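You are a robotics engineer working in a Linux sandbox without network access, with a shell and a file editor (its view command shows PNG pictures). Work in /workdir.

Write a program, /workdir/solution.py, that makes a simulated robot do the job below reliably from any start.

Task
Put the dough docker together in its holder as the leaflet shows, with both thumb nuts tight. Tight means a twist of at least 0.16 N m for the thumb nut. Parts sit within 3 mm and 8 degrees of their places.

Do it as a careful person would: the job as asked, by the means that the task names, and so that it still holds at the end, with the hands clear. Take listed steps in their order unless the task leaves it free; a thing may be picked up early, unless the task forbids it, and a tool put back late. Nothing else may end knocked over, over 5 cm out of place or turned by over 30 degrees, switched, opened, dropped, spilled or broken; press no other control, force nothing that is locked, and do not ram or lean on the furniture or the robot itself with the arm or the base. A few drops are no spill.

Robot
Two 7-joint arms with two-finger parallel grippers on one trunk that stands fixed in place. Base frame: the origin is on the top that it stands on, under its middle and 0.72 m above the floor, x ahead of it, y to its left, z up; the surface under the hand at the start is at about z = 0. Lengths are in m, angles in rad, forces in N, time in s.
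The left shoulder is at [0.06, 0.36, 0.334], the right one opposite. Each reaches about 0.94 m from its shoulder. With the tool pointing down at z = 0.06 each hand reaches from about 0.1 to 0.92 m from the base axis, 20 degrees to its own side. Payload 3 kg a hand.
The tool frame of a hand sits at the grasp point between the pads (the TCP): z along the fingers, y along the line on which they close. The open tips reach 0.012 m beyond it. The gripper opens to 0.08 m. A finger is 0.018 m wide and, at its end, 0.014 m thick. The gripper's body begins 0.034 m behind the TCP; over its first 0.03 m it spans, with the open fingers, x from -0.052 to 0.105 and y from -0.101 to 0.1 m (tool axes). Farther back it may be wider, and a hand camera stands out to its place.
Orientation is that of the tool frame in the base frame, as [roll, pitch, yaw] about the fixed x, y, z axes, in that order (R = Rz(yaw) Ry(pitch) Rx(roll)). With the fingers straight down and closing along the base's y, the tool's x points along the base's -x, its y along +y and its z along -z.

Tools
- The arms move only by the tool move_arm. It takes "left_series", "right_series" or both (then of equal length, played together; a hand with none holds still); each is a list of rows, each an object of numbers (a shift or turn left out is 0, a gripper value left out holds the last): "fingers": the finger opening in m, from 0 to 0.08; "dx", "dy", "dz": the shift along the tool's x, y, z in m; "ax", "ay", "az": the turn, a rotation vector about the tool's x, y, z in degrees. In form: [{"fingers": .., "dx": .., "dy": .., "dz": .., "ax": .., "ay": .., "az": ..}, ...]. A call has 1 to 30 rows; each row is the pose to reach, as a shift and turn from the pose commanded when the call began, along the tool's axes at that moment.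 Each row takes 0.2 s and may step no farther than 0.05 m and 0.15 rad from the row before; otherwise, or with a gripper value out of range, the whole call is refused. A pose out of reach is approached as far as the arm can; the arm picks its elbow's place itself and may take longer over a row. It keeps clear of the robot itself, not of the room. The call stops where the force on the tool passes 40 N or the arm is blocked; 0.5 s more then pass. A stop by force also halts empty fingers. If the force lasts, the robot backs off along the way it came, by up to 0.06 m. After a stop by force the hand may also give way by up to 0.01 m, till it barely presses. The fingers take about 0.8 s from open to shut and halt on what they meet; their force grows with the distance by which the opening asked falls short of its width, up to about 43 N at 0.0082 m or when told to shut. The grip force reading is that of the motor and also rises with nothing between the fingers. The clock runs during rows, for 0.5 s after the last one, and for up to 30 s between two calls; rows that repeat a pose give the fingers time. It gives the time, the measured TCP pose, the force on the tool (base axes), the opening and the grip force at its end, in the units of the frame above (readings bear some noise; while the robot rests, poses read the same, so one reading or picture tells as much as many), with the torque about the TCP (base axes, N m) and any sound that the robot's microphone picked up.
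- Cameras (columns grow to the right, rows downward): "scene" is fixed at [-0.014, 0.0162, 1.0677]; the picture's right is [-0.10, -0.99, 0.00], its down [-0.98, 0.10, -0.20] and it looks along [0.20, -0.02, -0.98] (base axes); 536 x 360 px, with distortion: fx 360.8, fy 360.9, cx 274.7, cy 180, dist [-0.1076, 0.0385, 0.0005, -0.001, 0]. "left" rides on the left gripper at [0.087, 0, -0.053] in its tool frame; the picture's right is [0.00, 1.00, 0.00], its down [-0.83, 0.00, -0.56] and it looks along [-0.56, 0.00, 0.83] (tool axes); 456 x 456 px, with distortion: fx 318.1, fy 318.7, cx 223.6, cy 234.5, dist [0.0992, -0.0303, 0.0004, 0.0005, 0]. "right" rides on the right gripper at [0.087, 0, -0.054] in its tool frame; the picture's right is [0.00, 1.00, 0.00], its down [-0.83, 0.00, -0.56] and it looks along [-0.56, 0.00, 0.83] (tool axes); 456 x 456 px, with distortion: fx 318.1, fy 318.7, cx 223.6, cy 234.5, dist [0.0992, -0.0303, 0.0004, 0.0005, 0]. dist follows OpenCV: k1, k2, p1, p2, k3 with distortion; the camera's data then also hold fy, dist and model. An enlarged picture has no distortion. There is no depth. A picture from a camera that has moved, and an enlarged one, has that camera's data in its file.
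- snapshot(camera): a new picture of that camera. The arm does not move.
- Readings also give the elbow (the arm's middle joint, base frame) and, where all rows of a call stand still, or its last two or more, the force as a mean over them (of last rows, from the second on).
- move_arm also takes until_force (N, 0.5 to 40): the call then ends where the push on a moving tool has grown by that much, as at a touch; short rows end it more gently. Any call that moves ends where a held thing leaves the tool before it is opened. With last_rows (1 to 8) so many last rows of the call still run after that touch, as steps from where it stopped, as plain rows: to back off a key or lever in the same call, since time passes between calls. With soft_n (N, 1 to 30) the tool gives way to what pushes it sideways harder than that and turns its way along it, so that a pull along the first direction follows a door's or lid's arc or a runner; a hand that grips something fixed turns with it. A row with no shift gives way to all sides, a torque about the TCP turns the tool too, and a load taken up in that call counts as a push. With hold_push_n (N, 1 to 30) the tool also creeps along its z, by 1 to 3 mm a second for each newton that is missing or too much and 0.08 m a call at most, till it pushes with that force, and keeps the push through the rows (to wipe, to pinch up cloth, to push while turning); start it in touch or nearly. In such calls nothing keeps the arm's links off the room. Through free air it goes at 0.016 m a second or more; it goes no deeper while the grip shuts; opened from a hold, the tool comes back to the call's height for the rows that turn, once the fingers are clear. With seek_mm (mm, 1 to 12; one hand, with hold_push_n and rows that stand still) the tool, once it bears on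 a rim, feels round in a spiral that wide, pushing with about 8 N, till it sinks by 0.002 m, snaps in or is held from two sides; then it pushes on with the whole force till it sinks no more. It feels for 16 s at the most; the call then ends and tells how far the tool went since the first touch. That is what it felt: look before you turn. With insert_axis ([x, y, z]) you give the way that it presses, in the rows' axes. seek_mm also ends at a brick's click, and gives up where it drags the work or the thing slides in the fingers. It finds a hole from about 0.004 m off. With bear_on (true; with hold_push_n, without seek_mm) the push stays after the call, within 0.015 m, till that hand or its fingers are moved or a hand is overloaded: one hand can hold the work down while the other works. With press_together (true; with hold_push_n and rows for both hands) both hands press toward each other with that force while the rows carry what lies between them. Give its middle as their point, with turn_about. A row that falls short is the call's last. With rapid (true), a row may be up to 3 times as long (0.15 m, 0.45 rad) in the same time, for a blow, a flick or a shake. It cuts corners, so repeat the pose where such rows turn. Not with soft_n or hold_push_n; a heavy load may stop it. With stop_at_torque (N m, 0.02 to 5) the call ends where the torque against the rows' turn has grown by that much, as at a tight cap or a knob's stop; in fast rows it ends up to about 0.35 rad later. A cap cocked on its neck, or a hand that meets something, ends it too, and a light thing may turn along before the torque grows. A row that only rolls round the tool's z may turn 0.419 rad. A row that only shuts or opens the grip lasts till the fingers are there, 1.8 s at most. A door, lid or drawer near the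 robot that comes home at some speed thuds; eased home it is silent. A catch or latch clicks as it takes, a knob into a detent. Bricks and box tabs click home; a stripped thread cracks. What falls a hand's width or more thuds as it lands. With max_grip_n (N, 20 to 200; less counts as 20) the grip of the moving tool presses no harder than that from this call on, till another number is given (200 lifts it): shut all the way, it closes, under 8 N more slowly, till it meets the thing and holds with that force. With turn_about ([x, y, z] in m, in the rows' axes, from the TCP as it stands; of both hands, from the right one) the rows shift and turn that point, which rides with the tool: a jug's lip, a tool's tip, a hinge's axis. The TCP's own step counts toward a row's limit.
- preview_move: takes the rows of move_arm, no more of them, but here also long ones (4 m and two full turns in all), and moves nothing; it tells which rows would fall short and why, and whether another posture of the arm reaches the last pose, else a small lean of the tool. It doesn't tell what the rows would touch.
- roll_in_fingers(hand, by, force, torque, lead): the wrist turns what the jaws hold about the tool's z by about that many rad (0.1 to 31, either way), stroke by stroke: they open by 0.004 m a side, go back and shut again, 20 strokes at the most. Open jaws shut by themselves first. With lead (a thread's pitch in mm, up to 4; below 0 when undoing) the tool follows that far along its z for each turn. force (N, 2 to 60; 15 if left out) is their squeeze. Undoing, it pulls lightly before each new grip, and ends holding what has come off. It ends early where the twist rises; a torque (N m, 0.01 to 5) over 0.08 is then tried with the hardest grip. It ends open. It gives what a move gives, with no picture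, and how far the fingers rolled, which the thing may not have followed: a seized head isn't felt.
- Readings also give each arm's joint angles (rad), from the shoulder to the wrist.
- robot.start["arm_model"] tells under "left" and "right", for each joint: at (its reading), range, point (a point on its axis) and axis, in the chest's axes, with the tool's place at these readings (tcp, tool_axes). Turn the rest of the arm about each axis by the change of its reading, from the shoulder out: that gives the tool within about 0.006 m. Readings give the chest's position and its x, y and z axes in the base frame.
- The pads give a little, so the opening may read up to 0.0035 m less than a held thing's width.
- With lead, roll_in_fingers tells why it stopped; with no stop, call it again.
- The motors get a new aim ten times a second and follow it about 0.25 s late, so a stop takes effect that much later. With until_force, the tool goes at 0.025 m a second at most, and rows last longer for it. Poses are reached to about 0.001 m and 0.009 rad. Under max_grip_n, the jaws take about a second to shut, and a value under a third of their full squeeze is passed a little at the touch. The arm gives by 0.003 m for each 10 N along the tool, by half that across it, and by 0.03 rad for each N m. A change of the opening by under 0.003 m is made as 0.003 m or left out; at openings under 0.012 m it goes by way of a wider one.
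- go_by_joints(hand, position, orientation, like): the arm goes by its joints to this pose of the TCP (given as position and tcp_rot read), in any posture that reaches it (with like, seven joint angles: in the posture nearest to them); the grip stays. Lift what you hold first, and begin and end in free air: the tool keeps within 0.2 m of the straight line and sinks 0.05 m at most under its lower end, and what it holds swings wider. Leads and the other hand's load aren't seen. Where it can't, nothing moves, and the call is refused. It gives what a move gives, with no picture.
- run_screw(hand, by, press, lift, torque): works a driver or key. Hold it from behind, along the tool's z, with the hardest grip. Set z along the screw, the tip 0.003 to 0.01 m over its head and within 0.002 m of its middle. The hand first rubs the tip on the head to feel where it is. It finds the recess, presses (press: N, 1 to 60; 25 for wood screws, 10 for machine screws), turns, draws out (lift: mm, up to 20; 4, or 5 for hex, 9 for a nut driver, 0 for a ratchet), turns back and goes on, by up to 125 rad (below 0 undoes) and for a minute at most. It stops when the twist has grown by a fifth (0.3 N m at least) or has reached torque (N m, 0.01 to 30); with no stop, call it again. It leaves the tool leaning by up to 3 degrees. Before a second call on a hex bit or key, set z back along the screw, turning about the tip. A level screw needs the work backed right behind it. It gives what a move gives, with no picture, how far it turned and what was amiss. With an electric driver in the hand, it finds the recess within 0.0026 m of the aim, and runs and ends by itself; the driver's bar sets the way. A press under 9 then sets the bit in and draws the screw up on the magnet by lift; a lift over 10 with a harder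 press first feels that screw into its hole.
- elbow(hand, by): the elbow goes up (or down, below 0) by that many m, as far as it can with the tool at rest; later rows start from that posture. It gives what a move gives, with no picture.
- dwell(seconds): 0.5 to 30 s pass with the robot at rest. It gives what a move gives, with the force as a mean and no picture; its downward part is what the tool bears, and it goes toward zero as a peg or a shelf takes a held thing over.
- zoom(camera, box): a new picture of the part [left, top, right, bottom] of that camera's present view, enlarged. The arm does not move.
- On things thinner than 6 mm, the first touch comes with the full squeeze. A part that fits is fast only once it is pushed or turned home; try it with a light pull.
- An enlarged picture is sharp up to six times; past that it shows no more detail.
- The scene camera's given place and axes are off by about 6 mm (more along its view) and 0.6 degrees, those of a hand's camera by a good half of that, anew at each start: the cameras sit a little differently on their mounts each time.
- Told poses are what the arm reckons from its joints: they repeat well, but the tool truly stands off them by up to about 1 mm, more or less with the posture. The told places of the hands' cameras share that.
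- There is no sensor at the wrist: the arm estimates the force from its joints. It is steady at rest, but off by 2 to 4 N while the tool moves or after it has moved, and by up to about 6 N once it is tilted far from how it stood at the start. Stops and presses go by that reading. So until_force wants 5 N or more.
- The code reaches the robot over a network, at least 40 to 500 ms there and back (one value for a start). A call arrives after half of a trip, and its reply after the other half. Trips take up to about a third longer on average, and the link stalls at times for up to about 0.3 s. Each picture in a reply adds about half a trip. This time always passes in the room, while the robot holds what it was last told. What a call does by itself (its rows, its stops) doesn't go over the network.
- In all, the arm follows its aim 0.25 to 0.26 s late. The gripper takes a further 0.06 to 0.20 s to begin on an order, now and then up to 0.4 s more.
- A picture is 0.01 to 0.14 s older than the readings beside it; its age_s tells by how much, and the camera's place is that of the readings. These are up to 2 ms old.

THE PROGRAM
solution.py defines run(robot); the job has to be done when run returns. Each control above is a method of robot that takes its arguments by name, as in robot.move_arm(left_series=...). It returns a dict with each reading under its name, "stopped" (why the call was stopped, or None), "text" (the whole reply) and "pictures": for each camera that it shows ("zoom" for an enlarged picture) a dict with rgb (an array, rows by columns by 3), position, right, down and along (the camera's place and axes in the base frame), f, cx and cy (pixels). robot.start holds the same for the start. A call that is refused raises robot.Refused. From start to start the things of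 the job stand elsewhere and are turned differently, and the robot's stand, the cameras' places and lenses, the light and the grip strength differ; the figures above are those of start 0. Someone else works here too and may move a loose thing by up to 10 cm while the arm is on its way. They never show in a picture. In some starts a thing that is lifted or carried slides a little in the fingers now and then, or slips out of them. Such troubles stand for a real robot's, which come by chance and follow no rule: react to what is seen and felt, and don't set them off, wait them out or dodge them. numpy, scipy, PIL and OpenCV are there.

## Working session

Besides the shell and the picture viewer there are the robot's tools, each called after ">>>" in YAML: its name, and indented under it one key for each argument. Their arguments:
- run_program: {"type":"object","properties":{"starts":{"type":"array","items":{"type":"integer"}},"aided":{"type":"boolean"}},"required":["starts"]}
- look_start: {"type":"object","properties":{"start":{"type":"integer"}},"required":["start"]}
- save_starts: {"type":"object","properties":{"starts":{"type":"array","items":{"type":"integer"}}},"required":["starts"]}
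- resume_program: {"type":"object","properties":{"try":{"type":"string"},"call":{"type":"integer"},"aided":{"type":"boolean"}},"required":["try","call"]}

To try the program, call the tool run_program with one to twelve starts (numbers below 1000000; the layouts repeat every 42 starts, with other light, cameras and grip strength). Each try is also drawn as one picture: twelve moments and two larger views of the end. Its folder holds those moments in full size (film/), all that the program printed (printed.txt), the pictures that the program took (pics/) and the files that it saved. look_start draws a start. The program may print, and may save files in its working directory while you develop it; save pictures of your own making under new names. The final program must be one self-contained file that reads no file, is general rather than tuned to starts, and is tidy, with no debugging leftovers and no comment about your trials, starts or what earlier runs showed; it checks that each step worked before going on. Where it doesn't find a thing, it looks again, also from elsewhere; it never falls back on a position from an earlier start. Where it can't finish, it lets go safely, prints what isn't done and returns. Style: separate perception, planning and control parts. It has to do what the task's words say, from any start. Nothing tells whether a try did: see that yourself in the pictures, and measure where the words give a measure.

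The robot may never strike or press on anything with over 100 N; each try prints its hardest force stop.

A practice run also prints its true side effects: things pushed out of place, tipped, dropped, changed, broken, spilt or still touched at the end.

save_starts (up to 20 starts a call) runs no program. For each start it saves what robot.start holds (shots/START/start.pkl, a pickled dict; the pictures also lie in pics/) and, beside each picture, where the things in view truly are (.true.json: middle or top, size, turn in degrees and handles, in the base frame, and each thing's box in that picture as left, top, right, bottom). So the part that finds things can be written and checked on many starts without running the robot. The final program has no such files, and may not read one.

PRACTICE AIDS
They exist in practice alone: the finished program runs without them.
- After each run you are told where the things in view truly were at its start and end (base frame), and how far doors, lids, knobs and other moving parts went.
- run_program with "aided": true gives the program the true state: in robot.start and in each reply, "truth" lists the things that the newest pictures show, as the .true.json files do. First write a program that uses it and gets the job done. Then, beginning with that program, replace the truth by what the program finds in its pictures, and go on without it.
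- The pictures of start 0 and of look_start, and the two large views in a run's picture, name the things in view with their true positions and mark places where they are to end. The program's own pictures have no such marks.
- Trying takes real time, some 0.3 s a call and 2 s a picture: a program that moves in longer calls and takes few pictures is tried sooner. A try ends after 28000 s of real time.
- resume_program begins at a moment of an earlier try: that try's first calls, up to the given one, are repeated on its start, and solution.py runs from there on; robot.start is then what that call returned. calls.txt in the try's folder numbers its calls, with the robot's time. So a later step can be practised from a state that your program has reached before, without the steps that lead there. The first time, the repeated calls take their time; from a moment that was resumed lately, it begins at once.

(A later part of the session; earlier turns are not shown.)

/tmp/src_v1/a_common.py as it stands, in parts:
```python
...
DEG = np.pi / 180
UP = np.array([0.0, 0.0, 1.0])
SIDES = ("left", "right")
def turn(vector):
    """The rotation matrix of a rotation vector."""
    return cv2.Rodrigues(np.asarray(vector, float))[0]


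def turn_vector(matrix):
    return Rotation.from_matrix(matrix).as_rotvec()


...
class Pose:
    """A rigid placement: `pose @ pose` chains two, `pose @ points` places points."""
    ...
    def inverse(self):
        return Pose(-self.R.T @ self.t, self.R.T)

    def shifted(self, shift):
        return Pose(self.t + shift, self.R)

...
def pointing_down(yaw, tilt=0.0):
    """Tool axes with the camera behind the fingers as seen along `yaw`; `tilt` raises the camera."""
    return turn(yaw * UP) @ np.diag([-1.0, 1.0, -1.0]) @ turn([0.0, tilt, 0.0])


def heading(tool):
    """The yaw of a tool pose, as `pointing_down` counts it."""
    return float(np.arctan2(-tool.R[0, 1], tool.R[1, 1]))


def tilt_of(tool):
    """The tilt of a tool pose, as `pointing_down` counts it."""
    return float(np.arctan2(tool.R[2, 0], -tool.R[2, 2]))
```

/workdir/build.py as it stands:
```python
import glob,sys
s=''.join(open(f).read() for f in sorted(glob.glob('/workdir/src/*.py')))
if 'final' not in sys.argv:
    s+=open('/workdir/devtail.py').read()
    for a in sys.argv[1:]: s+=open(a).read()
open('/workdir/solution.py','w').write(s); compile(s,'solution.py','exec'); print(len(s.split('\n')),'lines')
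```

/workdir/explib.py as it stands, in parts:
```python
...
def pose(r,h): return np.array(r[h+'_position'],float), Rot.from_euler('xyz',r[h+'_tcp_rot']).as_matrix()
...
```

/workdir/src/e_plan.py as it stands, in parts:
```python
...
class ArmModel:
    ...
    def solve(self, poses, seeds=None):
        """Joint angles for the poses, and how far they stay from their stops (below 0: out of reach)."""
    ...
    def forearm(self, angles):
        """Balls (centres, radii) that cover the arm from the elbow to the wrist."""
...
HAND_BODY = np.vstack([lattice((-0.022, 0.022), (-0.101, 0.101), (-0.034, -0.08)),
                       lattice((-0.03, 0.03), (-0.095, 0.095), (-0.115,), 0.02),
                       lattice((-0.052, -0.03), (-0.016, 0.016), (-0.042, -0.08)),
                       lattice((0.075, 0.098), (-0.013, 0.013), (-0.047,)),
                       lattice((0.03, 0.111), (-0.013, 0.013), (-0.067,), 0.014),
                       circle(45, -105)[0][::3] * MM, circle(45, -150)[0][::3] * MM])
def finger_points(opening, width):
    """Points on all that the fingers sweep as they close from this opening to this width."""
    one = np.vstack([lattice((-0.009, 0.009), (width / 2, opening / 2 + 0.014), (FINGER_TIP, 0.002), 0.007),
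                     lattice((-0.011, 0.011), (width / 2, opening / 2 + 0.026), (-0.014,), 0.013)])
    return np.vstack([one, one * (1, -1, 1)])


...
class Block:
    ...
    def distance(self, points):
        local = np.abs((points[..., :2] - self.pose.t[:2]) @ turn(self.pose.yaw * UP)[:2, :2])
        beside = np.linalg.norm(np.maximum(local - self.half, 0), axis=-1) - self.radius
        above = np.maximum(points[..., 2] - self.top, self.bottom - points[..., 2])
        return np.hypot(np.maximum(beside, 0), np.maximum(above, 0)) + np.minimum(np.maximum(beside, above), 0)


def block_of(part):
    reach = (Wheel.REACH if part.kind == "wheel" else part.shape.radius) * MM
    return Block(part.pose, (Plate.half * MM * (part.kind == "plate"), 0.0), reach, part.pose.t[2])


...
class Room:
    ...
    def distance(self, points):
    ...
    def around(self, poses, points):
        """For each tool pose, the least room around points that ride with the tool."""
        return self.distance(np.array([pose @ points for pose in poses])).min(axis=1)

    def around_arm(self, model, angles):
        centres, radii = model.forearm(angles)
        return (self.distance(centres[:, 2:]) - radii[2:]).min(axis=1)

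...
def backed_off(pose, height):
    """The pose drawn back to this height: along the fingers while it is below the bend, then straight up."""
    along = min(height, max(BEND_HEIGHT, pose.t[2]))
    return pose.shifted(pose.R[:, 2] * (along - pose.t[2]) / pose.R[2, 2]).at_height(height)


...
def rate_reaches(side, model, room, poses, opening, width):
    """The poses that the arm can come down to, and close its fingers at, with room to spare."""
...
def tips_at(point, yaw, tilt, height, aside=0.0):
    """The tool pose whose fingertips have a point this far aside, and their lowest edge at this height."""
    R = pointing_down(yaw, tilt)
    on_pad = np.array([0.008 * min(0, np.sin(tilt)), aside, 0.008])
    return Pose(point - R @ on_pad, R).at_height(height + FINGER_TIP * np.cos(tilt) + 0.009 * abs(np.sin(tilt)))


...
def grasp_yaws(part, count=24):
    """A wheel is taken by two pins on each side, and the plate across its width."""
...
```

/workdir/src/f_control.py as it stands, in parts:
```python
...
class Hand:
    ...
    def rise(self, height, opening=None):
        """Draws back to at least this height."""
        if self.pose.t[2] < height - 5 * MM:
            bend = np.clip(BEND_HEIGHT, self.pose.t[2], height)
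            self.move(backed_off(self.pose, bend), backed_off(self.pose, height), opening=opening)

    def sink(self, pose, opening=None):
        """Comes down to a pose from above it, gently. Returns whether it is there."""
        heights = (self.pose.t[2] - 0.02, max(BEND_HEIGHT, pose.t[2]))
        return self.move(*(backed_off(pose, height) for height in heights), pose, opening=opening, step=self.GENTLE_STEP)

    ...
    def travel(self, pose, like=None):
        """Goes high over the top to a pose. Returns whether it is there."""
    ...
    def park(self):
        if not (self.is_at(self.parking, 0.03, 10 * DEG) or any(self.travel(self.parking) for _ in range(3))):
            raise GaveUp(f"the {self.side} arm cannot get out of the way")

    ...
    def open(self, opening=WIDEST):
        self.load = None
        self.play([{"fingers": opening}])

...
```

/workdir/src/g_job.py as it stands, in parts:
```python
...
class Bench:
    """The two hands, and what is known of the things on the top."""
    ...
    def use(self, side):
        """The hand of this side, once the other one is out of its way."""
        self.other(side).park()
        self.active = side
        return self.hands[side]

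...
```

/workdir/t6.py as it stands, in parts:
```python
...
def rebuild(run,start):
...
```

```bash
cd /workdir && sed -n '468,480p;548,600p' runs/021_start21/dev.log | grep "move\|go_b\|best_way w" | cut -c1-170 | head -40; cat > t7.py <<'E'
from t6 import *
b=rebuild('025_start21',21)
part=min(b.parts,key=lambda p:np.linalg.norm(p.pose.t[:2]-(0.012,0.195)))
b.parts=[p for p in b.parts if p is part or p.kind in('nut','plate','collar')]
print([(p.kind,p.pose.t[:2].round(3)) for p in b.parts])
rooms=b.rooms(part)
for side in SIDES:
  m=b.models[side]; room=rooms[side]
  for tilt in (0,14,30,44,-25):
    for y in grasp_yaws(part):
        p=tips_at(part.pose.t,y,tilt*DEG,0.0015)
        f=room.around([p],finger_points(0.069,0.057))[0]
        bd=[room.around([backed_off(p,p.t[2]+r)],HAND_BODY)[0] for r in (0,0.025,0.06,0.11,0.18,0.26)]
        if min(bd)<-0.003: continue
        q,mg=m.solve([p]); arm=room.around_arm(m,q)[0]
        q2,mg2=m.solve([backed_off(p,0.12)],q); arm2=room.around_arm(m,q2)[0]
        q3,mg3=m.solve([backed_off(p,0.28)],q2); arm3=room.around_arm(m,q3)[0]
        if min(arm,arm2,arm3)<-0.02 or mg[0]<0 and side=='right': continue
        print(side,tilt,round(heading(p)/DEG),'f',round(f*1e3),'body',round(min(bd)*1e3),'margin',np.round([mg[0],mg2[0],mg3[0]],2),'arm',np.round(np.array([arm,arm2,arm3])*1e3),q[0].round(2))
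E
python3 t7.py
```

```text
 584.3 << best_way wheel [12.7, 195.1, 9.0] y5.2 l0.0 -> left [7.5, 193.2, 16.4] h-159.8 t44.0 o69 w57 cost 2.35 [ 0.03630476 -0.01679179  0.        ]
 590.9 #324 move l [230.2, 21.2, 279.7] h-0.2 t0.3 w80.0 F [0.1, -1.6, -1.7] Mz 0.07 q [1.07, -0.45, 0.03, 2.67, 0.02, 0.92, 1.08]   
 594.1 #325 go_b l [-41.4, 175.5, 279.9] h-159.9 t44.0 w80.0 F [0.8, -0.1, -1.7] Mz 0.21 q [2.26, -0.55, 0.11, 2.75, -0.26, 1.64, -0.38]   
 599.8 #327 move l [-21.0, 183.8, 47.0] h-159.3 t44.2 w69.8 F [0.6, -0.3, -1.0] Mz 0.15 q [2.11, 0.18, 0.12, 2.87, -0.52, 0.87, -0.05]   
 602.1 #329 move l [-4.5, 187.6, 27.3] h-160.0 t43.8 w69.8 F [0.9, -0.7, -1.7] Mz 0.16 q [2.16, 0.24, 0.02, 2.89, -0.61, 0.78, -0.0] {'until_force': 8}  
 604.1 #330 move l [-42.7, 173.2, 280.6] h-160.0 t43.4 w69.8 F [1.4, -0.6, -2.7] Mz 0.12 q [2.24, -0.55, 0.12, 2.75, -0.26, 1.63, -0.39]   
 605.1 #331 move l [-42.6, 173.0, 280.4] h-160.0 t43.6 w80.0 F [1.2, -0.1, -2.3] Mz 0.04 q [2.24, -0.55, 0.12, 2.74, -0.26, 1.63, -0.39]   
 605.1 << best_way wheel [497.8, 212.7, 9.0] y15.2 l0.0 -> left [497.8, 212.7, 13.5] h0.2 t0.0 o69 w57 cost 0.00 None
 610.1 #333 go_b l [498.3, 212.9, 280.0] h-0.0 t0.2 w80.0 F [-0.8, -0.3, -0.3] Mz -0.02 q [0.35, -0.19, -0.03, 2.43, -0.01, 0.91, 0.33]   
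 673.6 << best_way wheel [11.6, 194.7, 9.0] y5.5 l0.0 -> left [6.4, 192.7, 16.4] h-159.5 t44.0 o69 w57 cost 2.31 [ 0.03639743 -0.01658997  0.        ]
 680.2 #372 move l [233.0, 20.5, 280.0] h-1.1 t13.8 w80.0 F [-0.6, 0.8, -0.8] Mz -0.02 q [0.99, -0.37, 0.02, 2.58, 0.24, 1.07, 0.86]   
 683.2 #373 go_b l [-42.2, 174.5, 280.0] h-160.0 t44.2 w80.0 F [0.7, 0.0, -1.4] Mz 0.12 q [2.24, -0.54, 0.13, 2.74, -0.26, 1.64, -0.39]   
 688.9 #375 move l [-22.5, 183.0, 46.7] h-158.7 t43.7 w69.8 F [1.1, 0.3, -0.8] Mz 0.12 q [2.17, 0.18, 0.06, 2.87, -0.5, 0.85, -0.06]   
 691.2 #377 move l [-5.5, 187.8, 29.5] h-160.1 t44.0 w69.8 F [-0.6, -0.3, -1.2] Mz 0.11 q [2.16, 0.24, 0.03, 2.88, -0.6, 0.79, -0.0] {'until_force': 8}  
 693.2 #378 move l [-42.0, 174.3, 280.3] h-160.4 t43.8 w69.8 F [0.7, 0.2, -2.0] Mz -0.01 q [2.23, -0.55, 0.13, 2.75, -0.26, 1.63, -0.4]   
 694.2 #379 move l [-41.5, 173.8, 280.0] h-160.2 t44.0 w80.0 F [0.3, 0.7, -1.4] Mz -0.13 q [2.23, -0.55, 0.13, 2.75, -0.26, 1.64, -0.4]   
 694.2 << best_way wheel [12.0, 194.7, 9.0] y5.4 l0.0 -> left [-55.3, 204.5, 17.0] h-144.6 t40.0 o80 w80 cost 0.77 [0.01629303 0.01159902 0.        ]
 700.8 #381 go_b l [-91.5, 179.2, 279.6] h-144.4 t40.2 w80.0 F [1.6, 0.4, -1.8] Mz 0.0 q [2.28, -0.44, 0.08, 2.64, -0.09, 1.63, -0.15]   
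 702.6 #383 move l [-91.8, 178.7, 279.7] h-144.5 t40.2 w80.0 F [2.4, 0.3, -1.5] Mz 0.12 q [2.28, -0.44, 0.08, 2.64, -0.09, 1.63, -0.16]   
 707.8 #384 move l [-66.5, 197.1, 32.2] h-144.5 t39.6 w80.0 F [-0.6, -0.2, -2.4] Mz 0.01 q [2.25, 0.23, 0.05, 2.82, -0.21, 0.78, -0.02]   
 709.5 #385 move l [-55.0, 204.3, 17.3] h-144.6 t40.3 w80.0 F [-0.3, -0.4, -1.9] Mz 0.02 q [2.24, 0.28, 0.04, 2.84, -0.25, 0.73, 0.01] {'until_force': 8}  
 711.2 #386 move l [-34.5, 218.4, 17.2] h-144.5 t40.3 w80.0 F [0.2, -0.3, -1.7] Mz -0.02 q [2.23, 0.26, 0.02, 2.9, -0.29, 0.68, 0.02] {'until_force': 12}  
 712.1 #387 move l [-37.7, 215.8, 17.0] h-144.6 t40.3 w80.0 F [1.2, 0.5, -1.7] Mz 0.06 q [2.23, 0.26, 0.03, 2.89, -0.28, 0.69, 0.02]   
 714.1 #388 move l [-74.3, 191.4, 279.5] h-144.6 t40.0 w80.0 F [0.9, -0.2, -2.8] Mz 0.0 q [2.28, -0.52, 0.07, 2.7, -0.09, 1.64, -0.17]   
 714.9 #389 move l [-74.4, 191.2, 279.3] h-144.6 t40.4 w80.0 F [1.0, -0.2, -2.5] Mz 0.03 q [2.28, -0.51, 0.07, 2.7, -0.09, 1.64, -0.16]   
 714.9 << best_way wheel [21.5, 201.3, 9.0] y5.5 l0.0 -> None None
 714.9 << best_way wheel [21.5, 201.3, 9.0] y5.5 l0.0 -> None None
 714.9 << best_way wheel [21.5, 201.3, 9.0] y5.5 l0.0 -> left [18.2, 194.2, 16.4] h-159.5 t44.0 o80 w57 cost 3.11 [ 0.03640194 -0.01658008  0.        ]
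 729.5 #391 go_b l [-30.1, 176.3, 280.2] h-159.3 t43.9 w80.0 F [-0.6, 0.0, -1.7] Mz 0.02 q [2.24, -0.58, 0.1, 2.77, -0.27, 1.64, -0.4]   
 735.1 #393 move l [-8.2, 183.9, 46.4] h-159.6 t43.9 w80.0 F [-0.3, -0.1, -2.6] Mz 0.04 q [2.15, 0.16, 0.04, 2.9, -0.55, 0.84, -0.05]   
 737.0 #395 move l [-1.8, 186.8, 37.0] h-159.7 t43.9 w80.0 F [-0.8, 0.4, -1.7] Mz 0.05 q [2.15, 0.2, 0.03, 2.9, -0.6, 0.8, -0.03] {'until_force': 8}  
 739.0 #396 move l [-32.4, 176.0, 280.3] h-160.0 t43.7 w80.0 F [1.3, 0.0, -2.1] Mz -0.04 q [2.22, -0.58, 0.13, 2.77, -0.26, 1.64, -0.41]   
 739.8 #397 move l [-32.3, 175.8, 279.8] h-159.8 t44.1 w80.0 F [0.9, 0.3, -2.1] Mz -0.08 q [2.22, -0.57, 0.14, 2.77, -0.26, 1.64, -0.41]   
 739.8 << best_way wheel [21.4, 201.3, 9.0] y5.7 l0.0 -> None None
 748.4 #399 go_b l [268.1, 220.6, 360.4] h0.1 t29.8 w80.0 F [-1.4, -0.4, 0.3] Mz 0.03 q [0.55, -0.66, -0.11, 2.58, 0.16, 1.69, 0.45]   
 749.4 #401 move l [312.4, 220.3, 359.8] h-0.1 t30.2 w80.0 F [-0.6, -0.1, 0.6] Mz 0.13 q [0.53, -0.51, -0.14, 2.47, 0.14, 1.66, 0.4]   
 750.6 #403 move l [267.3, 265.2, 360.5] h0.1 t29.9 w80.0 F [-0.1, -0.3, 1.7] Mz 0.02 q [0.48, -0.72, -0.16, 2.61, 0.09, 1.73, 0.38]   
 750.6 << best_way wheel [20.1, 199.9, 9.0] y5.6 l0.0 -> left [-47.2, 209.5, 17.0] h-144.4 t40.0 o80 w80 cost 0.92 [0.01627043 0.0116307  0.        ]
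 761.6 #405 go_b l [-83.9, 184.1, 280.0] h-144.3 t39.9 w80.0 F [1.6, 0.5, -2.3] Mz 0.1 q [2.27, -0.48, 0.08, 2.67, -0.08, 1.63, -0.17]   
 763.4 #407 move l [-83.8, 184.2, 280.0] h-144.3 t39.9 w80.0 F [1.6, 0.5, -2.3] Mz 0.11 q [2.27, -0.48, 0.08, 2.67, -0.08, 1.63, -0.17]   
[('nut', array([ 0.177, -0.05 ])), ('plate', array([ 0.064, -0.212])), ('wheel', array([0.01 , 0.194])), ('collar', array([ 0.264, -0.171])), ('nut', array([ 0.119, -0.141])), ('collar', array([0.373, 0.114]))]
left 0 50 f 46 body 16 margin [-1. -1. -1.] arm [50. 50. 50.] [-0.15 -1.73 -0.56  2.97 -0.64  2.88 -3.65]
left 0 80 f 58 body 16 margin [-1. -1. -1.] arm [50. 50. 50.] [ 1.87 -1.73  0.    2.97  0.    1.5  -3.02]
left 0 110 f 32 body 5 margin [-1. -1. -1.] arm [50. 50. 50.] [ 1.87 -1.73  0.    2.97  0.    1.5  -2.49]
left 14 -70 f 36 body 0 margin [-1. -1. -1.] arm [33. 25. 50.] [ 1.97  0.19  0.13  2.97  1.3   0.17 -0.42]
left 30 -160 f 28 body 9 margin [-1.   -1.    0.08] arm [22. 47. 50.] [ 1.99  0.19 -0.02  2.97 -0.9   0.48  0.09]
left 30 -130 f 53 body 11 margin [-1.   -1.    0.15] arm [19.  4.  9.] [ 1.93  0.2  -0.02  2.97 -0.38  0.47  0.03]
left 30 -70 f 43 body 18 margin [-1.   -1.    0.12] arm [11. -4.  8.] [ 1.76  0.19  0.03  2.97  0.62  0.47 -0.06]
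left 44 -160 f 33 body 20 margin [0.08 0.11 0.23] arm [50. 50. 50.] [ 2.15  0.29 -0.    2.89 -0.66  0.74  0.03]
left -25 20 f 29 body 8 margin [-1.   -1.    0.05] arm [-11.  47.  50.] [ 2.86  0.37 -0.9   2.97  0.36  0.16  2.08]
left -25 50 f 57 body 30 margin [-1.  -1.   0.1] arm [12. -2. 24.] [ 1.89  0.17 -0.02  2.97 -0.46  0.37 -3.08]
left -25 110 f 44 body 13 margin [-1.   -1.    0.08] arm [  5. -13.  19.] [ 1.82  0.17  0.04  2.97  0.73  0.38 -3.24]
```

```bash
cd /workdir && (nohup python3 t5.py > t5.out 2>&1 &) ; cat > t7.py <<'E'
from t6 import *
b=rebuild('025_start21',21)
part=min(b.parts,key=lambda p:np.linalg.norm(p.pose.t[:2]-(0.012,0.195)))
b.parts=[p for p in b.parts if p is part or p.kind in('nut','plate','collar')]
rooms=b.rooms(part)
import time
for side in SIDES:
  m=b.models[side]; room=rooms[side]
  t0=time.time()
  poses=[tips_at(part.pose.t,y*DEG,t*DEG,0.0015,o) for y in range(-180,180,5) for t in (0,14,30,38,44,48,-18,-25) for o in (-0.008,0,0.008)]
  R=sorted(rate_reaches(side,m,room,poses,0.08,0.057),key=lambda r:r.cost)
  print(side,len(R),time.time()-t0)
  for r in R[:10]: print('  ',r.pose.t.round(3),round(heading(r.pose)/DEG),round(tilt_of(r.pose)/DEG),round(r.cost,2),r.angles.round(2))
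  for d in (0,-30,-60):
    ahead=turn(d*DEG*UP)[:,0]; t0=time.time()
    blk=block_of(part)
    for opening in (0,0.08):
      aside=opening/2+0.007 if opening else 0
      poses=[tips_at(part.pose.t-0.045*ahead,y*DEG,t*DEG,0.002,o) for y in range(-180,180,10) for t in (0,14,30,44,-25) for o in {-aside,aside}]
      poses=[p for p in poses if blk.distance(p@finger_points(opening,opening)).min()>0.001]
      R=sorted(rate_reaches(side,m,room,poses,opening,opening),key=lambda r:r.cost)
      print(side,'push',d,opening,len(R),round(time.time()-t0,1))
      for r in R[:4]:
        ok=[len(rate_reaches(side,m,room,[r.pose.shifted(s*ahead)],opening,opening)) for s in (0.025,0.045,0.065,0.085)]
        print('  ',r.pose.t.round(3),round(heading(r.pose)/DEG),round(tilt_of(r.pose)/DEG),round(r.cost,2),r.angles.round(2),ok)
E
python3 t7.py
```

```text
left 33 1.6280138492584229
   [0.004 0.192 0.016] -160 48 0.85 [ 2.31 -0.45  0.08  2.69 -0.28  1.68 -0.34]
   [0.001 0.198 0.016] -155 48 0.86 [ 2.29 -0.43  0.07  2.67 -0.24  1.7  -0.29]
   [0.007 0.184 0.016] -160 48 0.89 [ 2.29 -0.44  0.08  2.68 -0.29  1.68 -0.35]
   [0.001 0.199 0.016] -160 48 0.96 [ 2.33 -0.46  0.08  2.7  -0.26  1.69 -0.32]
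   [0.006 0.184 0.016] -165 48 1.03 [ 2.34 -0.47  0.09  2.71 -0.31  1.67 -0.38]
   [0.001 0.199 0.016] -155 44 1.08 [ 2.29 -0.52  0.05  2.72 -0.23  1.66 -0.31]
   [0.007 0.184 0.016] -160 44 1.11 [ 2.29 -0.52  0.06  2.73 -0.29  1.64 -0.38]
   [0.005 0.191 0.016] -155 44 1.14 [ 2.27 -0.51  0.06  2.72 -0.25  1.65 -0.33]
   [0.004 0.191 0.016] -155 48 1.17 [ 2.27 -0.42  0.07  2.67 -0.25  1.69 -0.31]
   [0.004 0.192 0.016] -160 44 1.18 [ 2.31 -0.53  0.06  2.74 -0.27  1.65 -0.36]
left push 0 0 5 0.1
   [-0.041  0.192  0.017] -160 44 0.66 [ 2.41 -0.41  0.05  2.64 -0.22  1.65 -0.28] [1, 1, 1, 0]
   [-0.04   0.191  0.017] -150 44 0.69 [ 2.33 -0.38  0.03  2.61 -0.17  1.66 -0.21] [1, 1, 1, 1]
   [-0.041  0.193  0.017] -170 44 0.78 [ 2.47 -0.46  0.08  2.68 -0.27  1.63 -0.36] [1, 0, 0, 0]
   [-0.041  0.194  0.017] -180 44 0.95 [ 2.48 -0.53  0.15  2.74 -0.3   1.6  -0.46] [0, 0, 0, 0]
left push 0 0.08 11 0.8
   [-0.075  0.22   0.017] -130 44 0.57 [ 2.31 -0.34 -0.    2.57  0.02  1.68  0.03] [1, 1, 1, 0]
   [-0.07   0.226  0.017] -140 44 0.59 [ 2.39 -0.37  0.01  2.6  -0.03  1.68 -0.04] [1, 1, 1, 0]
   [-0.049  0.148  0.017] 170 44 0.7 [ 2.48 -0.49  0.12  2.72 -0.43  1.52 -0.59] [1, 1, 0, 0]
   [-0.064  0.232  0.017] -150 44 0.74 [ 2.46 -0.41  0.02  2.63 -0.09  1.68 -0.11] [1, 1, 0, 0]
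left push -30 0 6 0.1
   [-0.034  0.213  0.017] -150 44 0.87 [ 2.36 -0.45  0.04  2.66 -0.15  1.68 -0.19] [1, 1, 0, 0]
   [-0.034  0.213  0.017] -140 44 0.89 [ 2.28 -0.42  0.02  2.64 -0.09  1.68 -0.12] [1, 0, 0, 0]
   [-0.035  0.214  0.017] -160 44 0.97 [ 2.45 -0.48  0.05  2.69 -0.19  1.67 -0.26] [1, 1, 1, 1]
   [-0.035  0.215  0.017] -170 44 1.1 [ 2.47 -0.53  0.12  2.73 -0.23  1.65 -0.35] [1, 0, 0, 0]
left push -30 0.08 10 0.8
   [-0.035  0.169  0.017] -180 44 0.75 [ 2.47 -0.5   0.09  2.72 -0.37  1.58 -0.48] [1, 0, 0, 0]
   [-0.069  0.242  0.017] -130 44 0.75 [ 2.34 -0.41 -0.01  2.63  0.04  1.69  0.05] [1, 1, 0, 0]
   [-0.027  0.169  0.017] -170 44 0.77 [ 2.41 -0.45  0.05  2.68 -0.33  1.61 -0.41] [0, 0, 0, 0]
   [-0.064  0.249  0.017] -140 44 0.89 [ 2.42 -0.43  0.    2.65 -0.01  1.69 -0.01] [1, 1, 1, 1]
left push -60 0 2 0.1
   [-0.017  0.229  0.017] -140 44 2.16 [ 2.27 -0.5   0.03  2.71 -0.09  1.7  -0.13] [1, 0, 0, 0]
   [-0.018  0.23   0.017] -150 44 2.19 [ 2.36 -0.53  0.04  2.73 -0.14  1.69 -0.19] [1, 1, 0, 0]
left push -60 0.08 6 0.5
   [-0.002  0.187  0.017] -160 44 0.96 [ 2.31 -0.5   0.06  2.72 -0.27  1.64 -0.36] [0, 0, 0, 0]
   [-0.01   0.185  0.017] -170 44 1.16 [ 2.42 -0.54  0.06  2.75 -0.32  1.62 -0.41] [1, 0, 0, 0]
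   [-0.056  0.251  0.017] -120 44 1.56 [ 2.25 -0.47 -0.02  2.68  0.09  1.69  0.11] [0, 0, 0, 0]
   [0.006 0.189 0.017] -150 44 1.8 [ 2.22 -0.48  0.05  2.7  -0.23  1.66 -0.3 ] [0, 0, 0, 0]
right 0 1.7238860130310059
right push 0 0 0 0.2
right push 0 0.08 0 0.6
right push -30 0 0 0.1
right push -30 0.08 0 0.5
right push -60 0 0 0.1
right push -60 0.08 0 0.4
```

```bash
cd /workdir && cat > hook_pv2.py <<'E'

def run(robot):
    import re, json
    b = Bench(robot)
    h = b.hands["left"]; b.hands["right"].park()
    out = []
    def pv(tag, poses, w=0.07, hand=h):
        rows = [hand.pose.inverse() @ p for p in poses]
        rows = [dict(zip(("dx", "dy", "dz", "ax", "ay", "az"), map(float, np.r_[row.t, turn_vector(row.R) / DEG])), fingers=w) for row in rows]
        try: t = robot.preview_move(**{hand.side + "_series": rows})["text"]
        except robot.Refused as e: t = "REF " + str(e)
        out.append((tag, t[:420]))
    P = lambda x, y, z, hd, t: Pose((x, y, z), pointing_down(hd * DEG, t * DEG))
    h.travel(P(-0.07, 0.165, 0.28, -160, 44))
    h.sink(P(-0.06, 0.17, 0.08, -160, 44), 0.07)
    for hd, t, w in ((-160, 44, 0.07), (-160, 44, 0.0), (-160, 48, 0.07), (-150, 44, 0.07), (-170, 44, 0.07), (-140, 44, 0.07), (-130, 44, 0.07), (-160, 30, 0.07), (-130, 30, 0.07)):
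        for y in (0.16, 0.19):
            xs = np.linspace(-0.06, 0.075, 28)
            pv((hd, t, w, y), [P(-0.06, y, 0.05, hd, t)] + [P(x, y, 0.016, hd, t) for x in xs], w)
    h.rise(0.28)
    h.travel(P(0.2, 0.15, 0.28, -100, 0))
    for hd in (-100, -130):
        pv(("upright", hd), [P(0.2, 0.15, 0.1, hd, 0)] + [P(0.2 - s * 0.19, 0.15 + s * 0.045, 0.08, hd, 0) for s in np.linspace(0, 1, 20)] + [P(0.011, 0.195, 0.0135, hd, 0)])
    r = b.use("right")
    r.travel(P(0.2, 0.1, 0.28, -50, 44))
    for hd, t in ((-55, 44), (-40, 44), (-70, 30), (-70, 44), (-100, 0), (-70, 14)):
        pv(("right", hd, t), [P(0.2, 0.1, 0.1, hd, t)] + [P(0.2 - s * 0.19, 0.1 + s * 0.095, 0.016, hd, t) for s in np.linspace(0, 1, 28)], hand=r)
    open("pv.txt", "w").write("\n".join(map(str, out)))
E
python3 build.py hook_pv2.py
```

```text
1978 lines
```

>>> run_program:
  starts: [21]
  aided: true

```text
start 21: the program ran to its end; ended at 35 s after 35 calls; force stops 0; side effects: none; picture: runs/026_start21/film.png
truly, at the start (base frame, m): brass collar middle [0.374, 0.114, 0.005], turned -132.0 degrees; pin wheel middle [0.302, 0.147, 0.005], turned -88.0 degrees; red spacer middle [0.28, -0.051, 0.005], turned 94.0 degrees; pin wheel middle [0.191, 0.089, 0.005], turned -106.0 degrees; red spacer middle [0.268, -0.239, 0.005], turned 61.0 degrees; pin wheel middle [0.011, 0.195, 0.005], turned -55.0 degrees; red spacer middle [0.245, -0.124, 0.005], turned -78.0 degrees; red spacer middle [0.368, -0.174, 0.005], turned -141.0 degrees; pin wheel middle [0.493, 0.095, 0.005], turned 154.0 degrees; brass collar middle [0.264, -0.17, 0.005], turned 30.0 degrees; side plate middle [0.064, -0.211, 0.005], turned 179.0 degrees; thumb nut middle [0.177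, -0.049, 0.008], turned -156.0 degrees; docker leaflet middle [0.526, -0.274, 0.12], turned -86.0 degrees; oil cruet middle [0.375, 0.37, 0.063], turned -85.0 degrees; vinegar cruet middle [0.375, 0.455, 0.063], turned -94.0 degrees
truly, at the end (base frame, m): brass collar middle [0.374, 0.114, 0.005], turned -132.0 degrees; pin wheel middle [0.302, 0.147, 0.005], turned -88.0 degrees; red spacer middle [0.28, -0.051, 0.005], turned 94.0 degrees; pin wheel middle [0.191, 0.089, 0.005], turned -106.0 degrees; red spacer middle [0.268, -0.239, 0.005], turned 61.0 degrees; pin wheel middle [-0.07, 0.211, 0.005], turned -57.0 degrees; red spacer middle [0.245, -0.124, 0.005], turned -78.0 degrees; pin wheel middle [0.498, 0.214, 0.005], turned -44.0 degrees; red spacer middle [0.368, -0.174, 0.005], turned -141.0 degrees; pin wheel middle [0.393, 0.245, 0.005], turned -160.0 degrees; brass collar middle [0.264, -0.17, 0.005], turned 30.0 degrees; side plate middle [0.064, -0.211, 0.005], turned 179.0 degrees; thumb nut middle [0.119, -0.141, 0.008], turned 9.0 degrees; thumb nut middle [0.177, -0.049, 0.008], turned -156.0 degrees; docker frame middle [0.324, 0.02, 0.086], turned -90.0 degrees; chilli jar middle [0.205, 0.37, 0.043], turned -92.0 degrees
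```

```bash
cd /workdir && cut -c1-330 runs/026_start21/pv.txt; tail -8 runs/026_start21/dev.log | cut -c1-200
```

```text
((-160, 44, 0.07, 0.16), "left hand would fall short: row 13, 14, 15, 16, 17, 18, 19, 20, 21, 22, 23, 24, 25, 26, 27, 28, 29 (row 13: the arm would meet the robot's body; short by 0.006 m and 0.0 rad; another posture of the arm reaches the last pose)")
((-160, 44, 0.07, 0.19), "left hand would fall short: row 13, 14, 15, 16, 17, 18, 19, 20, 21, 22, 23, 24, 25, 26, 27, 28, 29 (row 13: the arm would meet the robot's body; short by 0.004 m and 0.0 rad; no clear posture reaches the last pose from here; it does with the tool turned by [0.175, 0.07, 0.175] rad about the base axes)")
((-160, 44, 0.0, 0.16), "left hand would fall short: row 13, 14, 15, 16, 17, 18, 19, 20, 21, 22, 23, 24, 25, 26, 27, 28, 29 (row 13: the arm would meet the robot's body; short by 0.006 m and 0.0 rad; another posture of the arm reaches the last pose)")
((-160, 44, 0.0, 0.19), "left hand would fall short: row 13, 14, 15, 16, 17, 18, 19, 20, 21, 22, 23, 24, 25, 26, 27, 28, 29 (row 13: the arm would meet the robot's body; short by 0.004 m and 0.0 rad; no clear posture reaches the last pose from here; it does with the tool turned by [0.175, 0.07, 0.175] rad about the base axes)")
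((-160, 48, 0.07, 0.16), "left hand would fall short: row 13, 14, 15, 16, 17, 18, 19, 20, 21, 22, 23, 24, 25, 26, 27, 28, 29 (row 13: the arm would meet the robot's body; short by 0.006 m and 0.0 rad; another posture of the arm reaches the last pose)")
((-160, 48, 0.07, 0.19), "left hand would fall short: row 14, 15, 16, 17, 18, 19, 20, 21, 22, 23, 24, 25, 26, 27, 28, 29 (row 14: the arm would meet the robot's body; short by 0.005 m and 0.0 rad; no clear posture reaches the last pose from here; it does with the tool turned by [0.157, 0.052, 0.192] rad about the base axes)")
((-150, 44, 0.07, 0.16), "left hand would fall short: row 9, 10, 11, 12, 13, 14, 15, 16, 17, 18, 19, 20, 21, 22, 23, 24, 25, 26, 27, 28, 29 (row 9: the arm would meet the robot's body; short by 0.004 m and 0.0 rad; another posture of the arm reaches the last pose)")
((-150, 44, 0.07, 0.19), "left hand would fall short: row 21, 22, 23, 24, 25, 26, 27, 28, 29 (row 21: the arm would meet the robot's body; short by 0.006 m and 0.0 rad; no clear posture reaches the last pose from here; it does with the tool turned by [0.209, -0.087, 0.122] rad about the base axes)")
((-170, 44, 0.07, 0.16), "left hand would fall short: row 20, 21, 22, 23, 24, 25, 26, 27, 28, 29 (row 20: the arm would meet the robot's body; short by 0.005 m and 0.0 rad; another posture of the arm reaches the last pose)")
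((-170, 44, 0.07, 0.19), "left hand would fall short: row 8, 9, 10, 11, 12, 13, 14, 15, 16, 17, 18, 19, 20, 21, 22, 23, 24, 25, 26, 27, 28, 29 (row 8: the arm would meet the robot's body; short by 0.005 m and 0.0 rad; no clear posture reaches the last pose from here)")
((-140, 44, 0.07, 0.16), "left hand would fall short: row 6, 7, 8, 9, 10, 11, 12, 13, 14, 15, 16, 17, 18, 19, 20, 21, 22, 23, 24, 25, 26, 27, 28, 29 (row 6: the arm would meet the robot's body; short by 0.004 m and 0.0 rad; no clear posture reaches the last pose from here; it does with the tool turned by [-0.14, -0.122, -0.175] 
((-140, 44, 0.07, 0.19), 'every row is in reach')
((-130, 44, 0.07, 0.16), "left hand would fall short: row 6, 7, 8, 9, 10, 11, 12, 13, 14, 15, 16, 17, 18, 19, 20, 21, 22, 23, 24, 25, 26, 27, 28, 29 (row 6: the arm would meet the robot's body; short by 0.003 m and 0.0 rad; no clear posture reaches the last pose from here; it does with the tool turned by [0.052, -0.227, -0.122] 
((-130, 44, 0.07, 0.19), "left hand would fall short: row 28, 29 (row 28: the arm would meet the robot's body; short by 0.006 m and 0.0 rad; no clear posture reaches the last pose from here; it does with the tool turned by [0.052, -0.227, -0.122] rad about the base axes)")
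((-160, 30, 0.07, 0.16), 'every row is in reach')
((-160, 30, 0.07, 0.19), "left hand would fall short: row 10, 11, 12, 13, 14, 15, 16, 17, 18, 19, 20, 21, 22, 23, 24, 25, 26, 27, 28, 29 (row 10: the arm would meet the robot's body; short by 0.004 m and 0.0 rad; no clear posture reaches the last pose from here; it does with the tool turned by [0.209, 0.07, 0.14] rad about the b
((-130, 30, 0.07, 0.16), 'every row is in reach')
((-130, 30, 0.07, 0.19), 'every row is in reach')
(('upright', -100), 'left hand would fall short: row 1, 2, 3, 4, 5, 6, 7, 8, 9, 10, 11, 12, 13, 14, 15, 16, 17, 18, 19, 20, 21, 22 (row 1: joint 2, 4 at its end (1 is at the shoulder); short by 0.068 m and 0.0 rad; no clear posture reaches the last pose from here; it does with the tool turned by [0.524, -0.087, 0.0] rad about th
(('upright', -130), 'left hand would fall short: row 1, 2, 3, 4, 5, 6, 7, 8, 9, 10, 11, 12, 13, 14, 15, 16, 17, 18, 19, 20, 21, 22 (row 1: joint 2, 4 at its end (1 is at the shoulder); short by 0.068 m and 0.209 rad; no clear posture reaches the last pose from here; it does with the tool turned by [0.524, 0.052, 0.0] rad about t
(('right', -55, 44), 'every row is in reach')
(('right', -40, 44), 'every row is in reach')
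(('right', -70, 30), 'every row is in reach')
(('right', -70, 44), 'every row is in reach')
(('right', -100, 0), "right hand would fall short: row 1, 2, 3, 4, 5, 6, 7, 8, 9, 10, 11, 12, 13, 14, 15, 16, 17, 18, 19, 20, 21, 22, 23, 24, 25, 26, 27, 28, 29 (row 1: the arm would meet the robot's body; short by 0.029 m and 0.175 rad; no clear posture reaches the last pose from here; it does with the tool turned by [0.524, -0
(('right', -70, 14), "right hand would fall short: row 24, 25, 26, 27, 28, 29 (row 24: the arm would meet the robot's body; short by 0.008 m and 0.0 rad; no clear posture reaches the last pose from here; it does with the tool turned by [0.244, 0.087, 0.0] rad about the base axes)")
```

```bash
cd /workdir && cat > t7.py <<'E'
from t6 import *
b=rebuild('025_start21',21)
part=min(b.parts,key=lambda p:np.linalg.norm(p.pose.t[:2]-(0.012,0.195)))
b.parts=[p for p in b.parts if p is part or p.kind in('nut','plate','collar')]
rooms=b.rooms(part)
side='right';m=b.models[side]; room=rooms[side]
for hd,t in ((-55, 44), (-40, 44), (-70, 30), (-70, 44), (-70, 14)):
    p=tips_at(part.pose.t,hd*DEG,t*DEG,0.0015)
    q=None
    for z in (p.t[2],0.07,0.12,0.2,0.28):
        P=backed_off(p,z)
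        q,mg=m.solve([P],q)
        c,r=m.forearm(q)
        body=[round(1e3*k.distance(P@HAND_BODY).min()) for k in room.blocks[:9]]
        balls=round(1e3*min((np.linalg.norm(P@HAND_BODY-cc,axis=1)-rr).min() for cc,rr in zip(*room.balls)))
        arm=[round(1e3*(k.distance(c[0,2:])-r[2:]).min()) for k in room.blocks[:9]]
        ab=round(1e3*min((np.linalg.norm(c[0,2:]-cc,axis=1)-rr-r[2:]).min() for cc,rr in zip(*room.balls)))
        print(hd,t,round(z,2),'body',body,balls,'arm',arm,ab,mg.round(2),q[0].round(2))
E
python3 t7.py; cat t5.out
```

```text
-55 44 0.02 body [22, 44, 313, 335, 26, 22, 27, 18, 30] 83 arm [130, 151, 190, 180, 24, 18, -20, 20, 31] 154 [-1.] [ 1.07  0.86  0.33  2.32 -0.67 -0.58 -3.43]
-55 44 0.07 body [72, 94, 267, 289, 28, 22, 5, 2, 3] 89 arm [187, 199, 176, 146, 88, 70, 30, 67, 50] 191 [-1.] [ 0.88  0.67  0.39  2.51 -0.78 -0.58 -3.4 ]
-55 44 0.12 body [73, 94, 269, 289, 78, 47, 36, 32, 3] 78 arm [206, 199, 190, 138, 131, 108, 70, 99, 50] 190 [0.1] [ 0.71  0.55  0.56  2.56 -0.88 -0.48 -3.28]
-55 44 0.2 body [115, 94, 290, 289, 153, 121, 102, 102, 3] 65 arm [233, 194, 273, 168, 230, 206, 168, 192, 50] 184 [0.12] [ 0.64  0.33  0.59  2.44 -1.51 -0.45 -2.55]
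-55 44 0.28 body [173, 94, 329, 289, 229, 194, 174, 180, 3] 69 arm [290, 180, 339, 212, 329, 294, 266, 277, 50] 125 [0.01] [ 0.71  0.15  0.55  2.27 -1.96 -0.57 -1.93]
-40 44 0.02 body [-3, 19, 309, 331, 17, 22, 28, 26, 38] 86 arm [107, 120, 232, 215, 86, 49, 29, 29, -35] 107 [0.79] [1.5  0.6  0.09 2.17 1.86 0.54 0.49]
-40 44 0.07 body [42, 64, 275, 297, 28, 23, 8, 21, 32] 83 arm [164, 162, 212, 179, 135, 101, 76, 82, -4] 148 [0.62] [1.44 0.4  0.05 2.35 1.73 0.59 0.57]
-40 44 0.12 body [43, 64, 277, 297, 77, 46, 34, 30, 32] 73 arm [185, 172, 218, 165, 175, 139, 115, 121, 5] 152 [0.57] [1.45 0.26 0.05 2.4  1.62 0.59 0.72]
-40 44 0.2 body [92, 64, 297, 297, 157, 122, 103, 102, 32] 60 arm [233, 176, 241, 155, 236, 201, 175, 183, 17] 166 [0.51] [1.45 0.05 0.04 2.46 1.4  0.61 0.99]
-40 44 0.28 body [156, 64, 335, 297, 237, 201, 181, 181, 32] 64 arm [293, 195, 279, 165, 299, 264, 237, 247, 18] 155 [0.5] [ 1.43 -0.12  0.04  2.47  1.18  0.67  1.25]
-70 30 0.02 body [17, 39, 337, 359, 57, 50, 53, 53, 57] 73 arm [114, 130, 210, 174, 45, 11, -14, -5, -15] 119 [0.16] [ 1.41  0.69  0.15  2.38 -0.28 -0.41 -3.28]
-70 30 0.07 body [42, 62, 309, 329, 55, 51, 48, 50, 28] 57 arm [160, 158, 196, 143, 99, 65, 40, 48, -8] 142 [0.21] [ 1.3   0.49  0.22  2.54 -0.33 -0.37 -3.26]
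-70 30 0.12 body [69, 62, 317, 329, 91, 75, 70, 67, 28] 39 arm [187, 158, 213, 139, 149, 115, 89, 97, -4] 132 [0.33] [ 1.13  0.35  0.38  2.57 -0.41 -0.25 -3.18]
-70 30 0.2 body [113, 62, 345, 329, 165, 136, 121, 119, 28] 22 arm [230, 96, 337, 229, 273, 236, 216, 218, 7] 41 [0.15] [ 1.81  0.27 -0.41  2.16 -2.18 -0.42 -1.31]
-70 30 0.28 body [182, 74, 375, 334, 243, 210, 193, 191, 28] 27 arm [304, 161, 389, 264, 353, 315, 295, 297, -7] 40 [0.01] [ 1.96  0.18 -0.51  2.01 -2.56 -0.57 -0.88]
-70 44 0.02 body [36, 58, 313, 335, 33, 27, 30, 29, 39] 82 arm [140, 162, 180, 165, 2, -25, -58, -27, -15] 163 [-1.] [ 1.3   0.82  0.23  2.4  -0.27 -0.58 -3.4 ]
-70 44 0.07 body [82, 101, 264, 286, 32, 19, 12, 16, -10] 95 arm [196, 211, 137, 121, 66, 34, 10, 30, -2] 200 [-1.] [ 1.17  0.61  0.29  2.63 -0.31 -0.58 -3.41]
-70 44 0.12 body [101, 101, 269, 286, 69, 48, 38, 45, -10] 84 arm [216, 213, 149, 112, 110, 76, 50, 65, -1] 195 [-1.] [ 1.08  0.45  0.38  2.69 -0.35 -0.58 -3.34]
-70 44 0.2 body [134, 101, 294, 286, 145, 112, 96, 96, -10] 69 arm [265, 218, 196, 118, 191, 157, 129, 143, 1] 192 [0.09] [ 0.89  0.17  0.51  2.71 -0.67 -0.49 -2.99]
-70 44 0.28 body [192, 113, 337, 287, 224, 189, 170, 171, -10] 74 arm [310, 210, 316, 174, 310, 279, 248, 261, 1] 163 [0.15] [ 0.85 -0.02  0.45  2.49 -1.57 -0.43 -2.04]
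-70 14 0.02 body [0, 22, 372, 394, 77, 81, 80, 86, 84] 81 arm [75, 80, 244, 192, 89, 54, 36, 39, -31] 63 [0.36] [ 1.45  0.61  0.15  2.29 -0.21  0.02 -3.28]
-70 14 0.07 body [11, 29, 363, 381, 82, 87, 86, 81, 71] 40 arm [118, 92, 260, 177, 143, 105, 86, 88, -12] 68 [0.39] [ 1.33  0.45  0.26  2.38 -0.25  0.1  -3.26]
-70 14 0.12 body [38, 29, 367, 381, 117, 104, 98, 93, 71] 9 arm [156, 92, 281, 176, 192, 155, 135, 137, -8] 58 [0.37] [ 1.18  0.32  0.43  2.41 -0.23  0.21 -3.27]
-70 14 0.2 body [96, 29, 382, 381, 189, 163, 149, 145, 71] -12 arm [225, 108, 317, 185, 273, 235, 213, 216, -20] 69 [0.2] [ 1.1   0.11  0.54  2.41  0.03  0.4  -3.45]
-70 14 0.28 body [172, 39, 406, 388, 265, 234, 217, 215, 71] -17 arm [298, 155, 355, 207, 351, 314, 290, 296, -24] 77 [0.12] [ 1.23 -0.06  0.42  2.35  0.15  0.62 -3.53]
 0 wheel [0.136 0.244] [-0.094  0.224] ('right', -16, 44, 0.08, 0.057, 3.8) slide (('right', -16, 44, 0.08, 0.057, 3.8), array([ 0.02, -0.  ]))
    0 wheel [0.156 0.244] [-0.074  0.224] ('right', 164, -18, 0.08, 0.057, 2.0) slide (('right', 164, -18, 0.08, 0.057, 2.0), array([ 0.019, -0.035]))
    0 wheel [0.175 0.209] [-0.055  0.189] ('right', 104, 0, 0.069, 0.057, 0.2) slide 
 0 wheel [0.243 0.29 ] [0.013 0.27 ] ('left', -67, 44, 0.069, 0.057, 1.9) slide (('left', -67, 44, 0.069, 0.057, 1.9), array([ 0.037, -0.047]))
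    0 wheel [0.28  0.243] [0.05  0.223] ('right', 53, 0, 0.069, 0.057, 0.3) slide 
 1 collar [0.221 0.101] [-0.059  0.031] ('right', -15, -18, 0.037, 0.025, 4.2) slide 
 1 wheel [0.142 0.252] [-0.138  0.182] ('right', 118, -25, 0.069, 0.057, 3.4) slide (('right', 118, -25, 0.069, 0.057, 3.4), array([ 0.013, -0.058]))
    1 wheel [0.155 0.194] [-0.125  0.124] ('right', 88, 0, 0.069, 0.057, 0.1) slide 
 1 wheel [0.248 0.33 ] [-0.032  0.26 ] ('left', -55, 44, 0.069, 0.057, 2.1) slide (('left', -55, 44, 0.069, 0.057, 2.1), array([ 0.021, -0.056]))
    1 wheel [0.269 0.274] [-0.011  0.204] ('right', 95, 0, 0.069, 0.057, 0.3) slide 
 3 wheel [0.108 0.035] [-0.122  0.015] ('right', -151, -18, 0.069, 0.057, 1.6) slide (('right', -151, -18, 0.069, 0.057, 1.6), array([0.019, 0.005]))
    3 wheel [0.127 0.04 ] [-0.103  0.02 ] ('right', -151, -10, 0.069, 0.057, 1.2) slide 
 3 wheel [0.065 0.2  ] [-0.165  0.18 ] ('right', 138, -25, 0.069, 0.057, 2.5) slide (('right', 138, -25, 0.08, 0.057, 2.6), array([ 0.036, -0.018]))
    3 wheel [0.101 0.182] [-0.129  0.162] ('right', -42, 30, 0.069, 0.057, 1.3) slide (('right', -42, 30, 0.069, 0.057, 1.3), array([0.04 , 0.002]))
    3 wheel [0.141 0.184] [-0.089  0.164] ('right', 78, 0, 0.069, 0.057, 0.3) slide 
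 3 wheel [0.605 0.164] [0.375 0.144] ('left', -18, -25, 0.069, 0.057, 1.2) slide (('left', -18, -25, 0.069, 0.057, 1.2), array([-0.027,  0.053]))
    3 wheel [0.578 0.217] [0.348 0.197] ('left', -18, 0, 0.069, 0.057, 0.0) slide 
 4 wheel [0.454 0.053] [0.174 0.083] ('left', -78, -18, 0.069, 0.057, 1.1) slide (('left', -78, -18, 0.069, 0.057, 1.1), array([0.002, 0.04 ]))
    4 wheel [0.456 0.093] [0.176 0.123] ('left', 42, 0, 0.069, 0.057, 0.1) slide 
 4 wheel [0.354 0.247] [0.074 0.277] ('left', -78, 44, 0.069, 0.057, 1.3) slide (('left', -78, 44, 0.069, 0.057, 1.3), array([-0.002, -0.04 ]))
    4 wheel [0.352 0.207] [0.072 0.237] ('right', 72, 0, 0.069, 0.057, 0.3) slide 
 6 wheel [0.179 0.306] [-0.101  0.236] ('right', 170, -30, 0.08, 0.057, 6.3) slide (('left', -70, 48, 0.08, 0.057, 7.5), array([ 0.054, -0.025]))
    6 wheel [0.233 0.281] [-0.047  0.211] ('right', 140, 0, 0.069, 0.057, 0.5) slide 
 8 wheel [0.162 0.232] [-0.118  0.262] ('right', 110, -18, 0.069, 0.057, 1.3) slide (('right', 110, -18, 0.069, 0.057, 1.3), array([ 0.003, -0.04 ]))
    8 wheel [0.165 0.192] [-0.115  0.222] ('right', 110, 0, 0.069, 0.057, 0.1) slide 
 9 wheel [0.104 0.207] [-0.126  0.187] ('right', -34, 44, 0.069, 0.057, 1.6) slide (('left', -34, 44, 0.069, 0.057, 2.5), array([0.079, 0.015]))
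    9 wheel [0.183 0.222] [-0.047  0.202] ('right', 116, 0, 0.069, 0.057, 0.2) slide 
 10 wheel [0.62  0.005] [0.34  0.035] ('left', -29, -18, 0.069, 0.057, 1.3) slide (('left', -29, -18, 0.069, 0.057, 1.3), array([-0.038, -0.011]))
    10 wheel [ 0.582 -0.006] [0.302 0.024] ('right', -29, 0, 0.069, 0.057, 0.2) slide 
 10 wheel [0.148 0.236] [-0.132  0.266] ('right', 113, -25, 0.069, 0.057, 1.3) slide (('right', 113, -18, 0.069, 0.057, 1.6), array([ 0.025, -0.032]))
    10 wheel [0.173 0.204] [-0.107  0.234] ('right', 113, 0, 0.069, 0.057, 0.2) slide 
```

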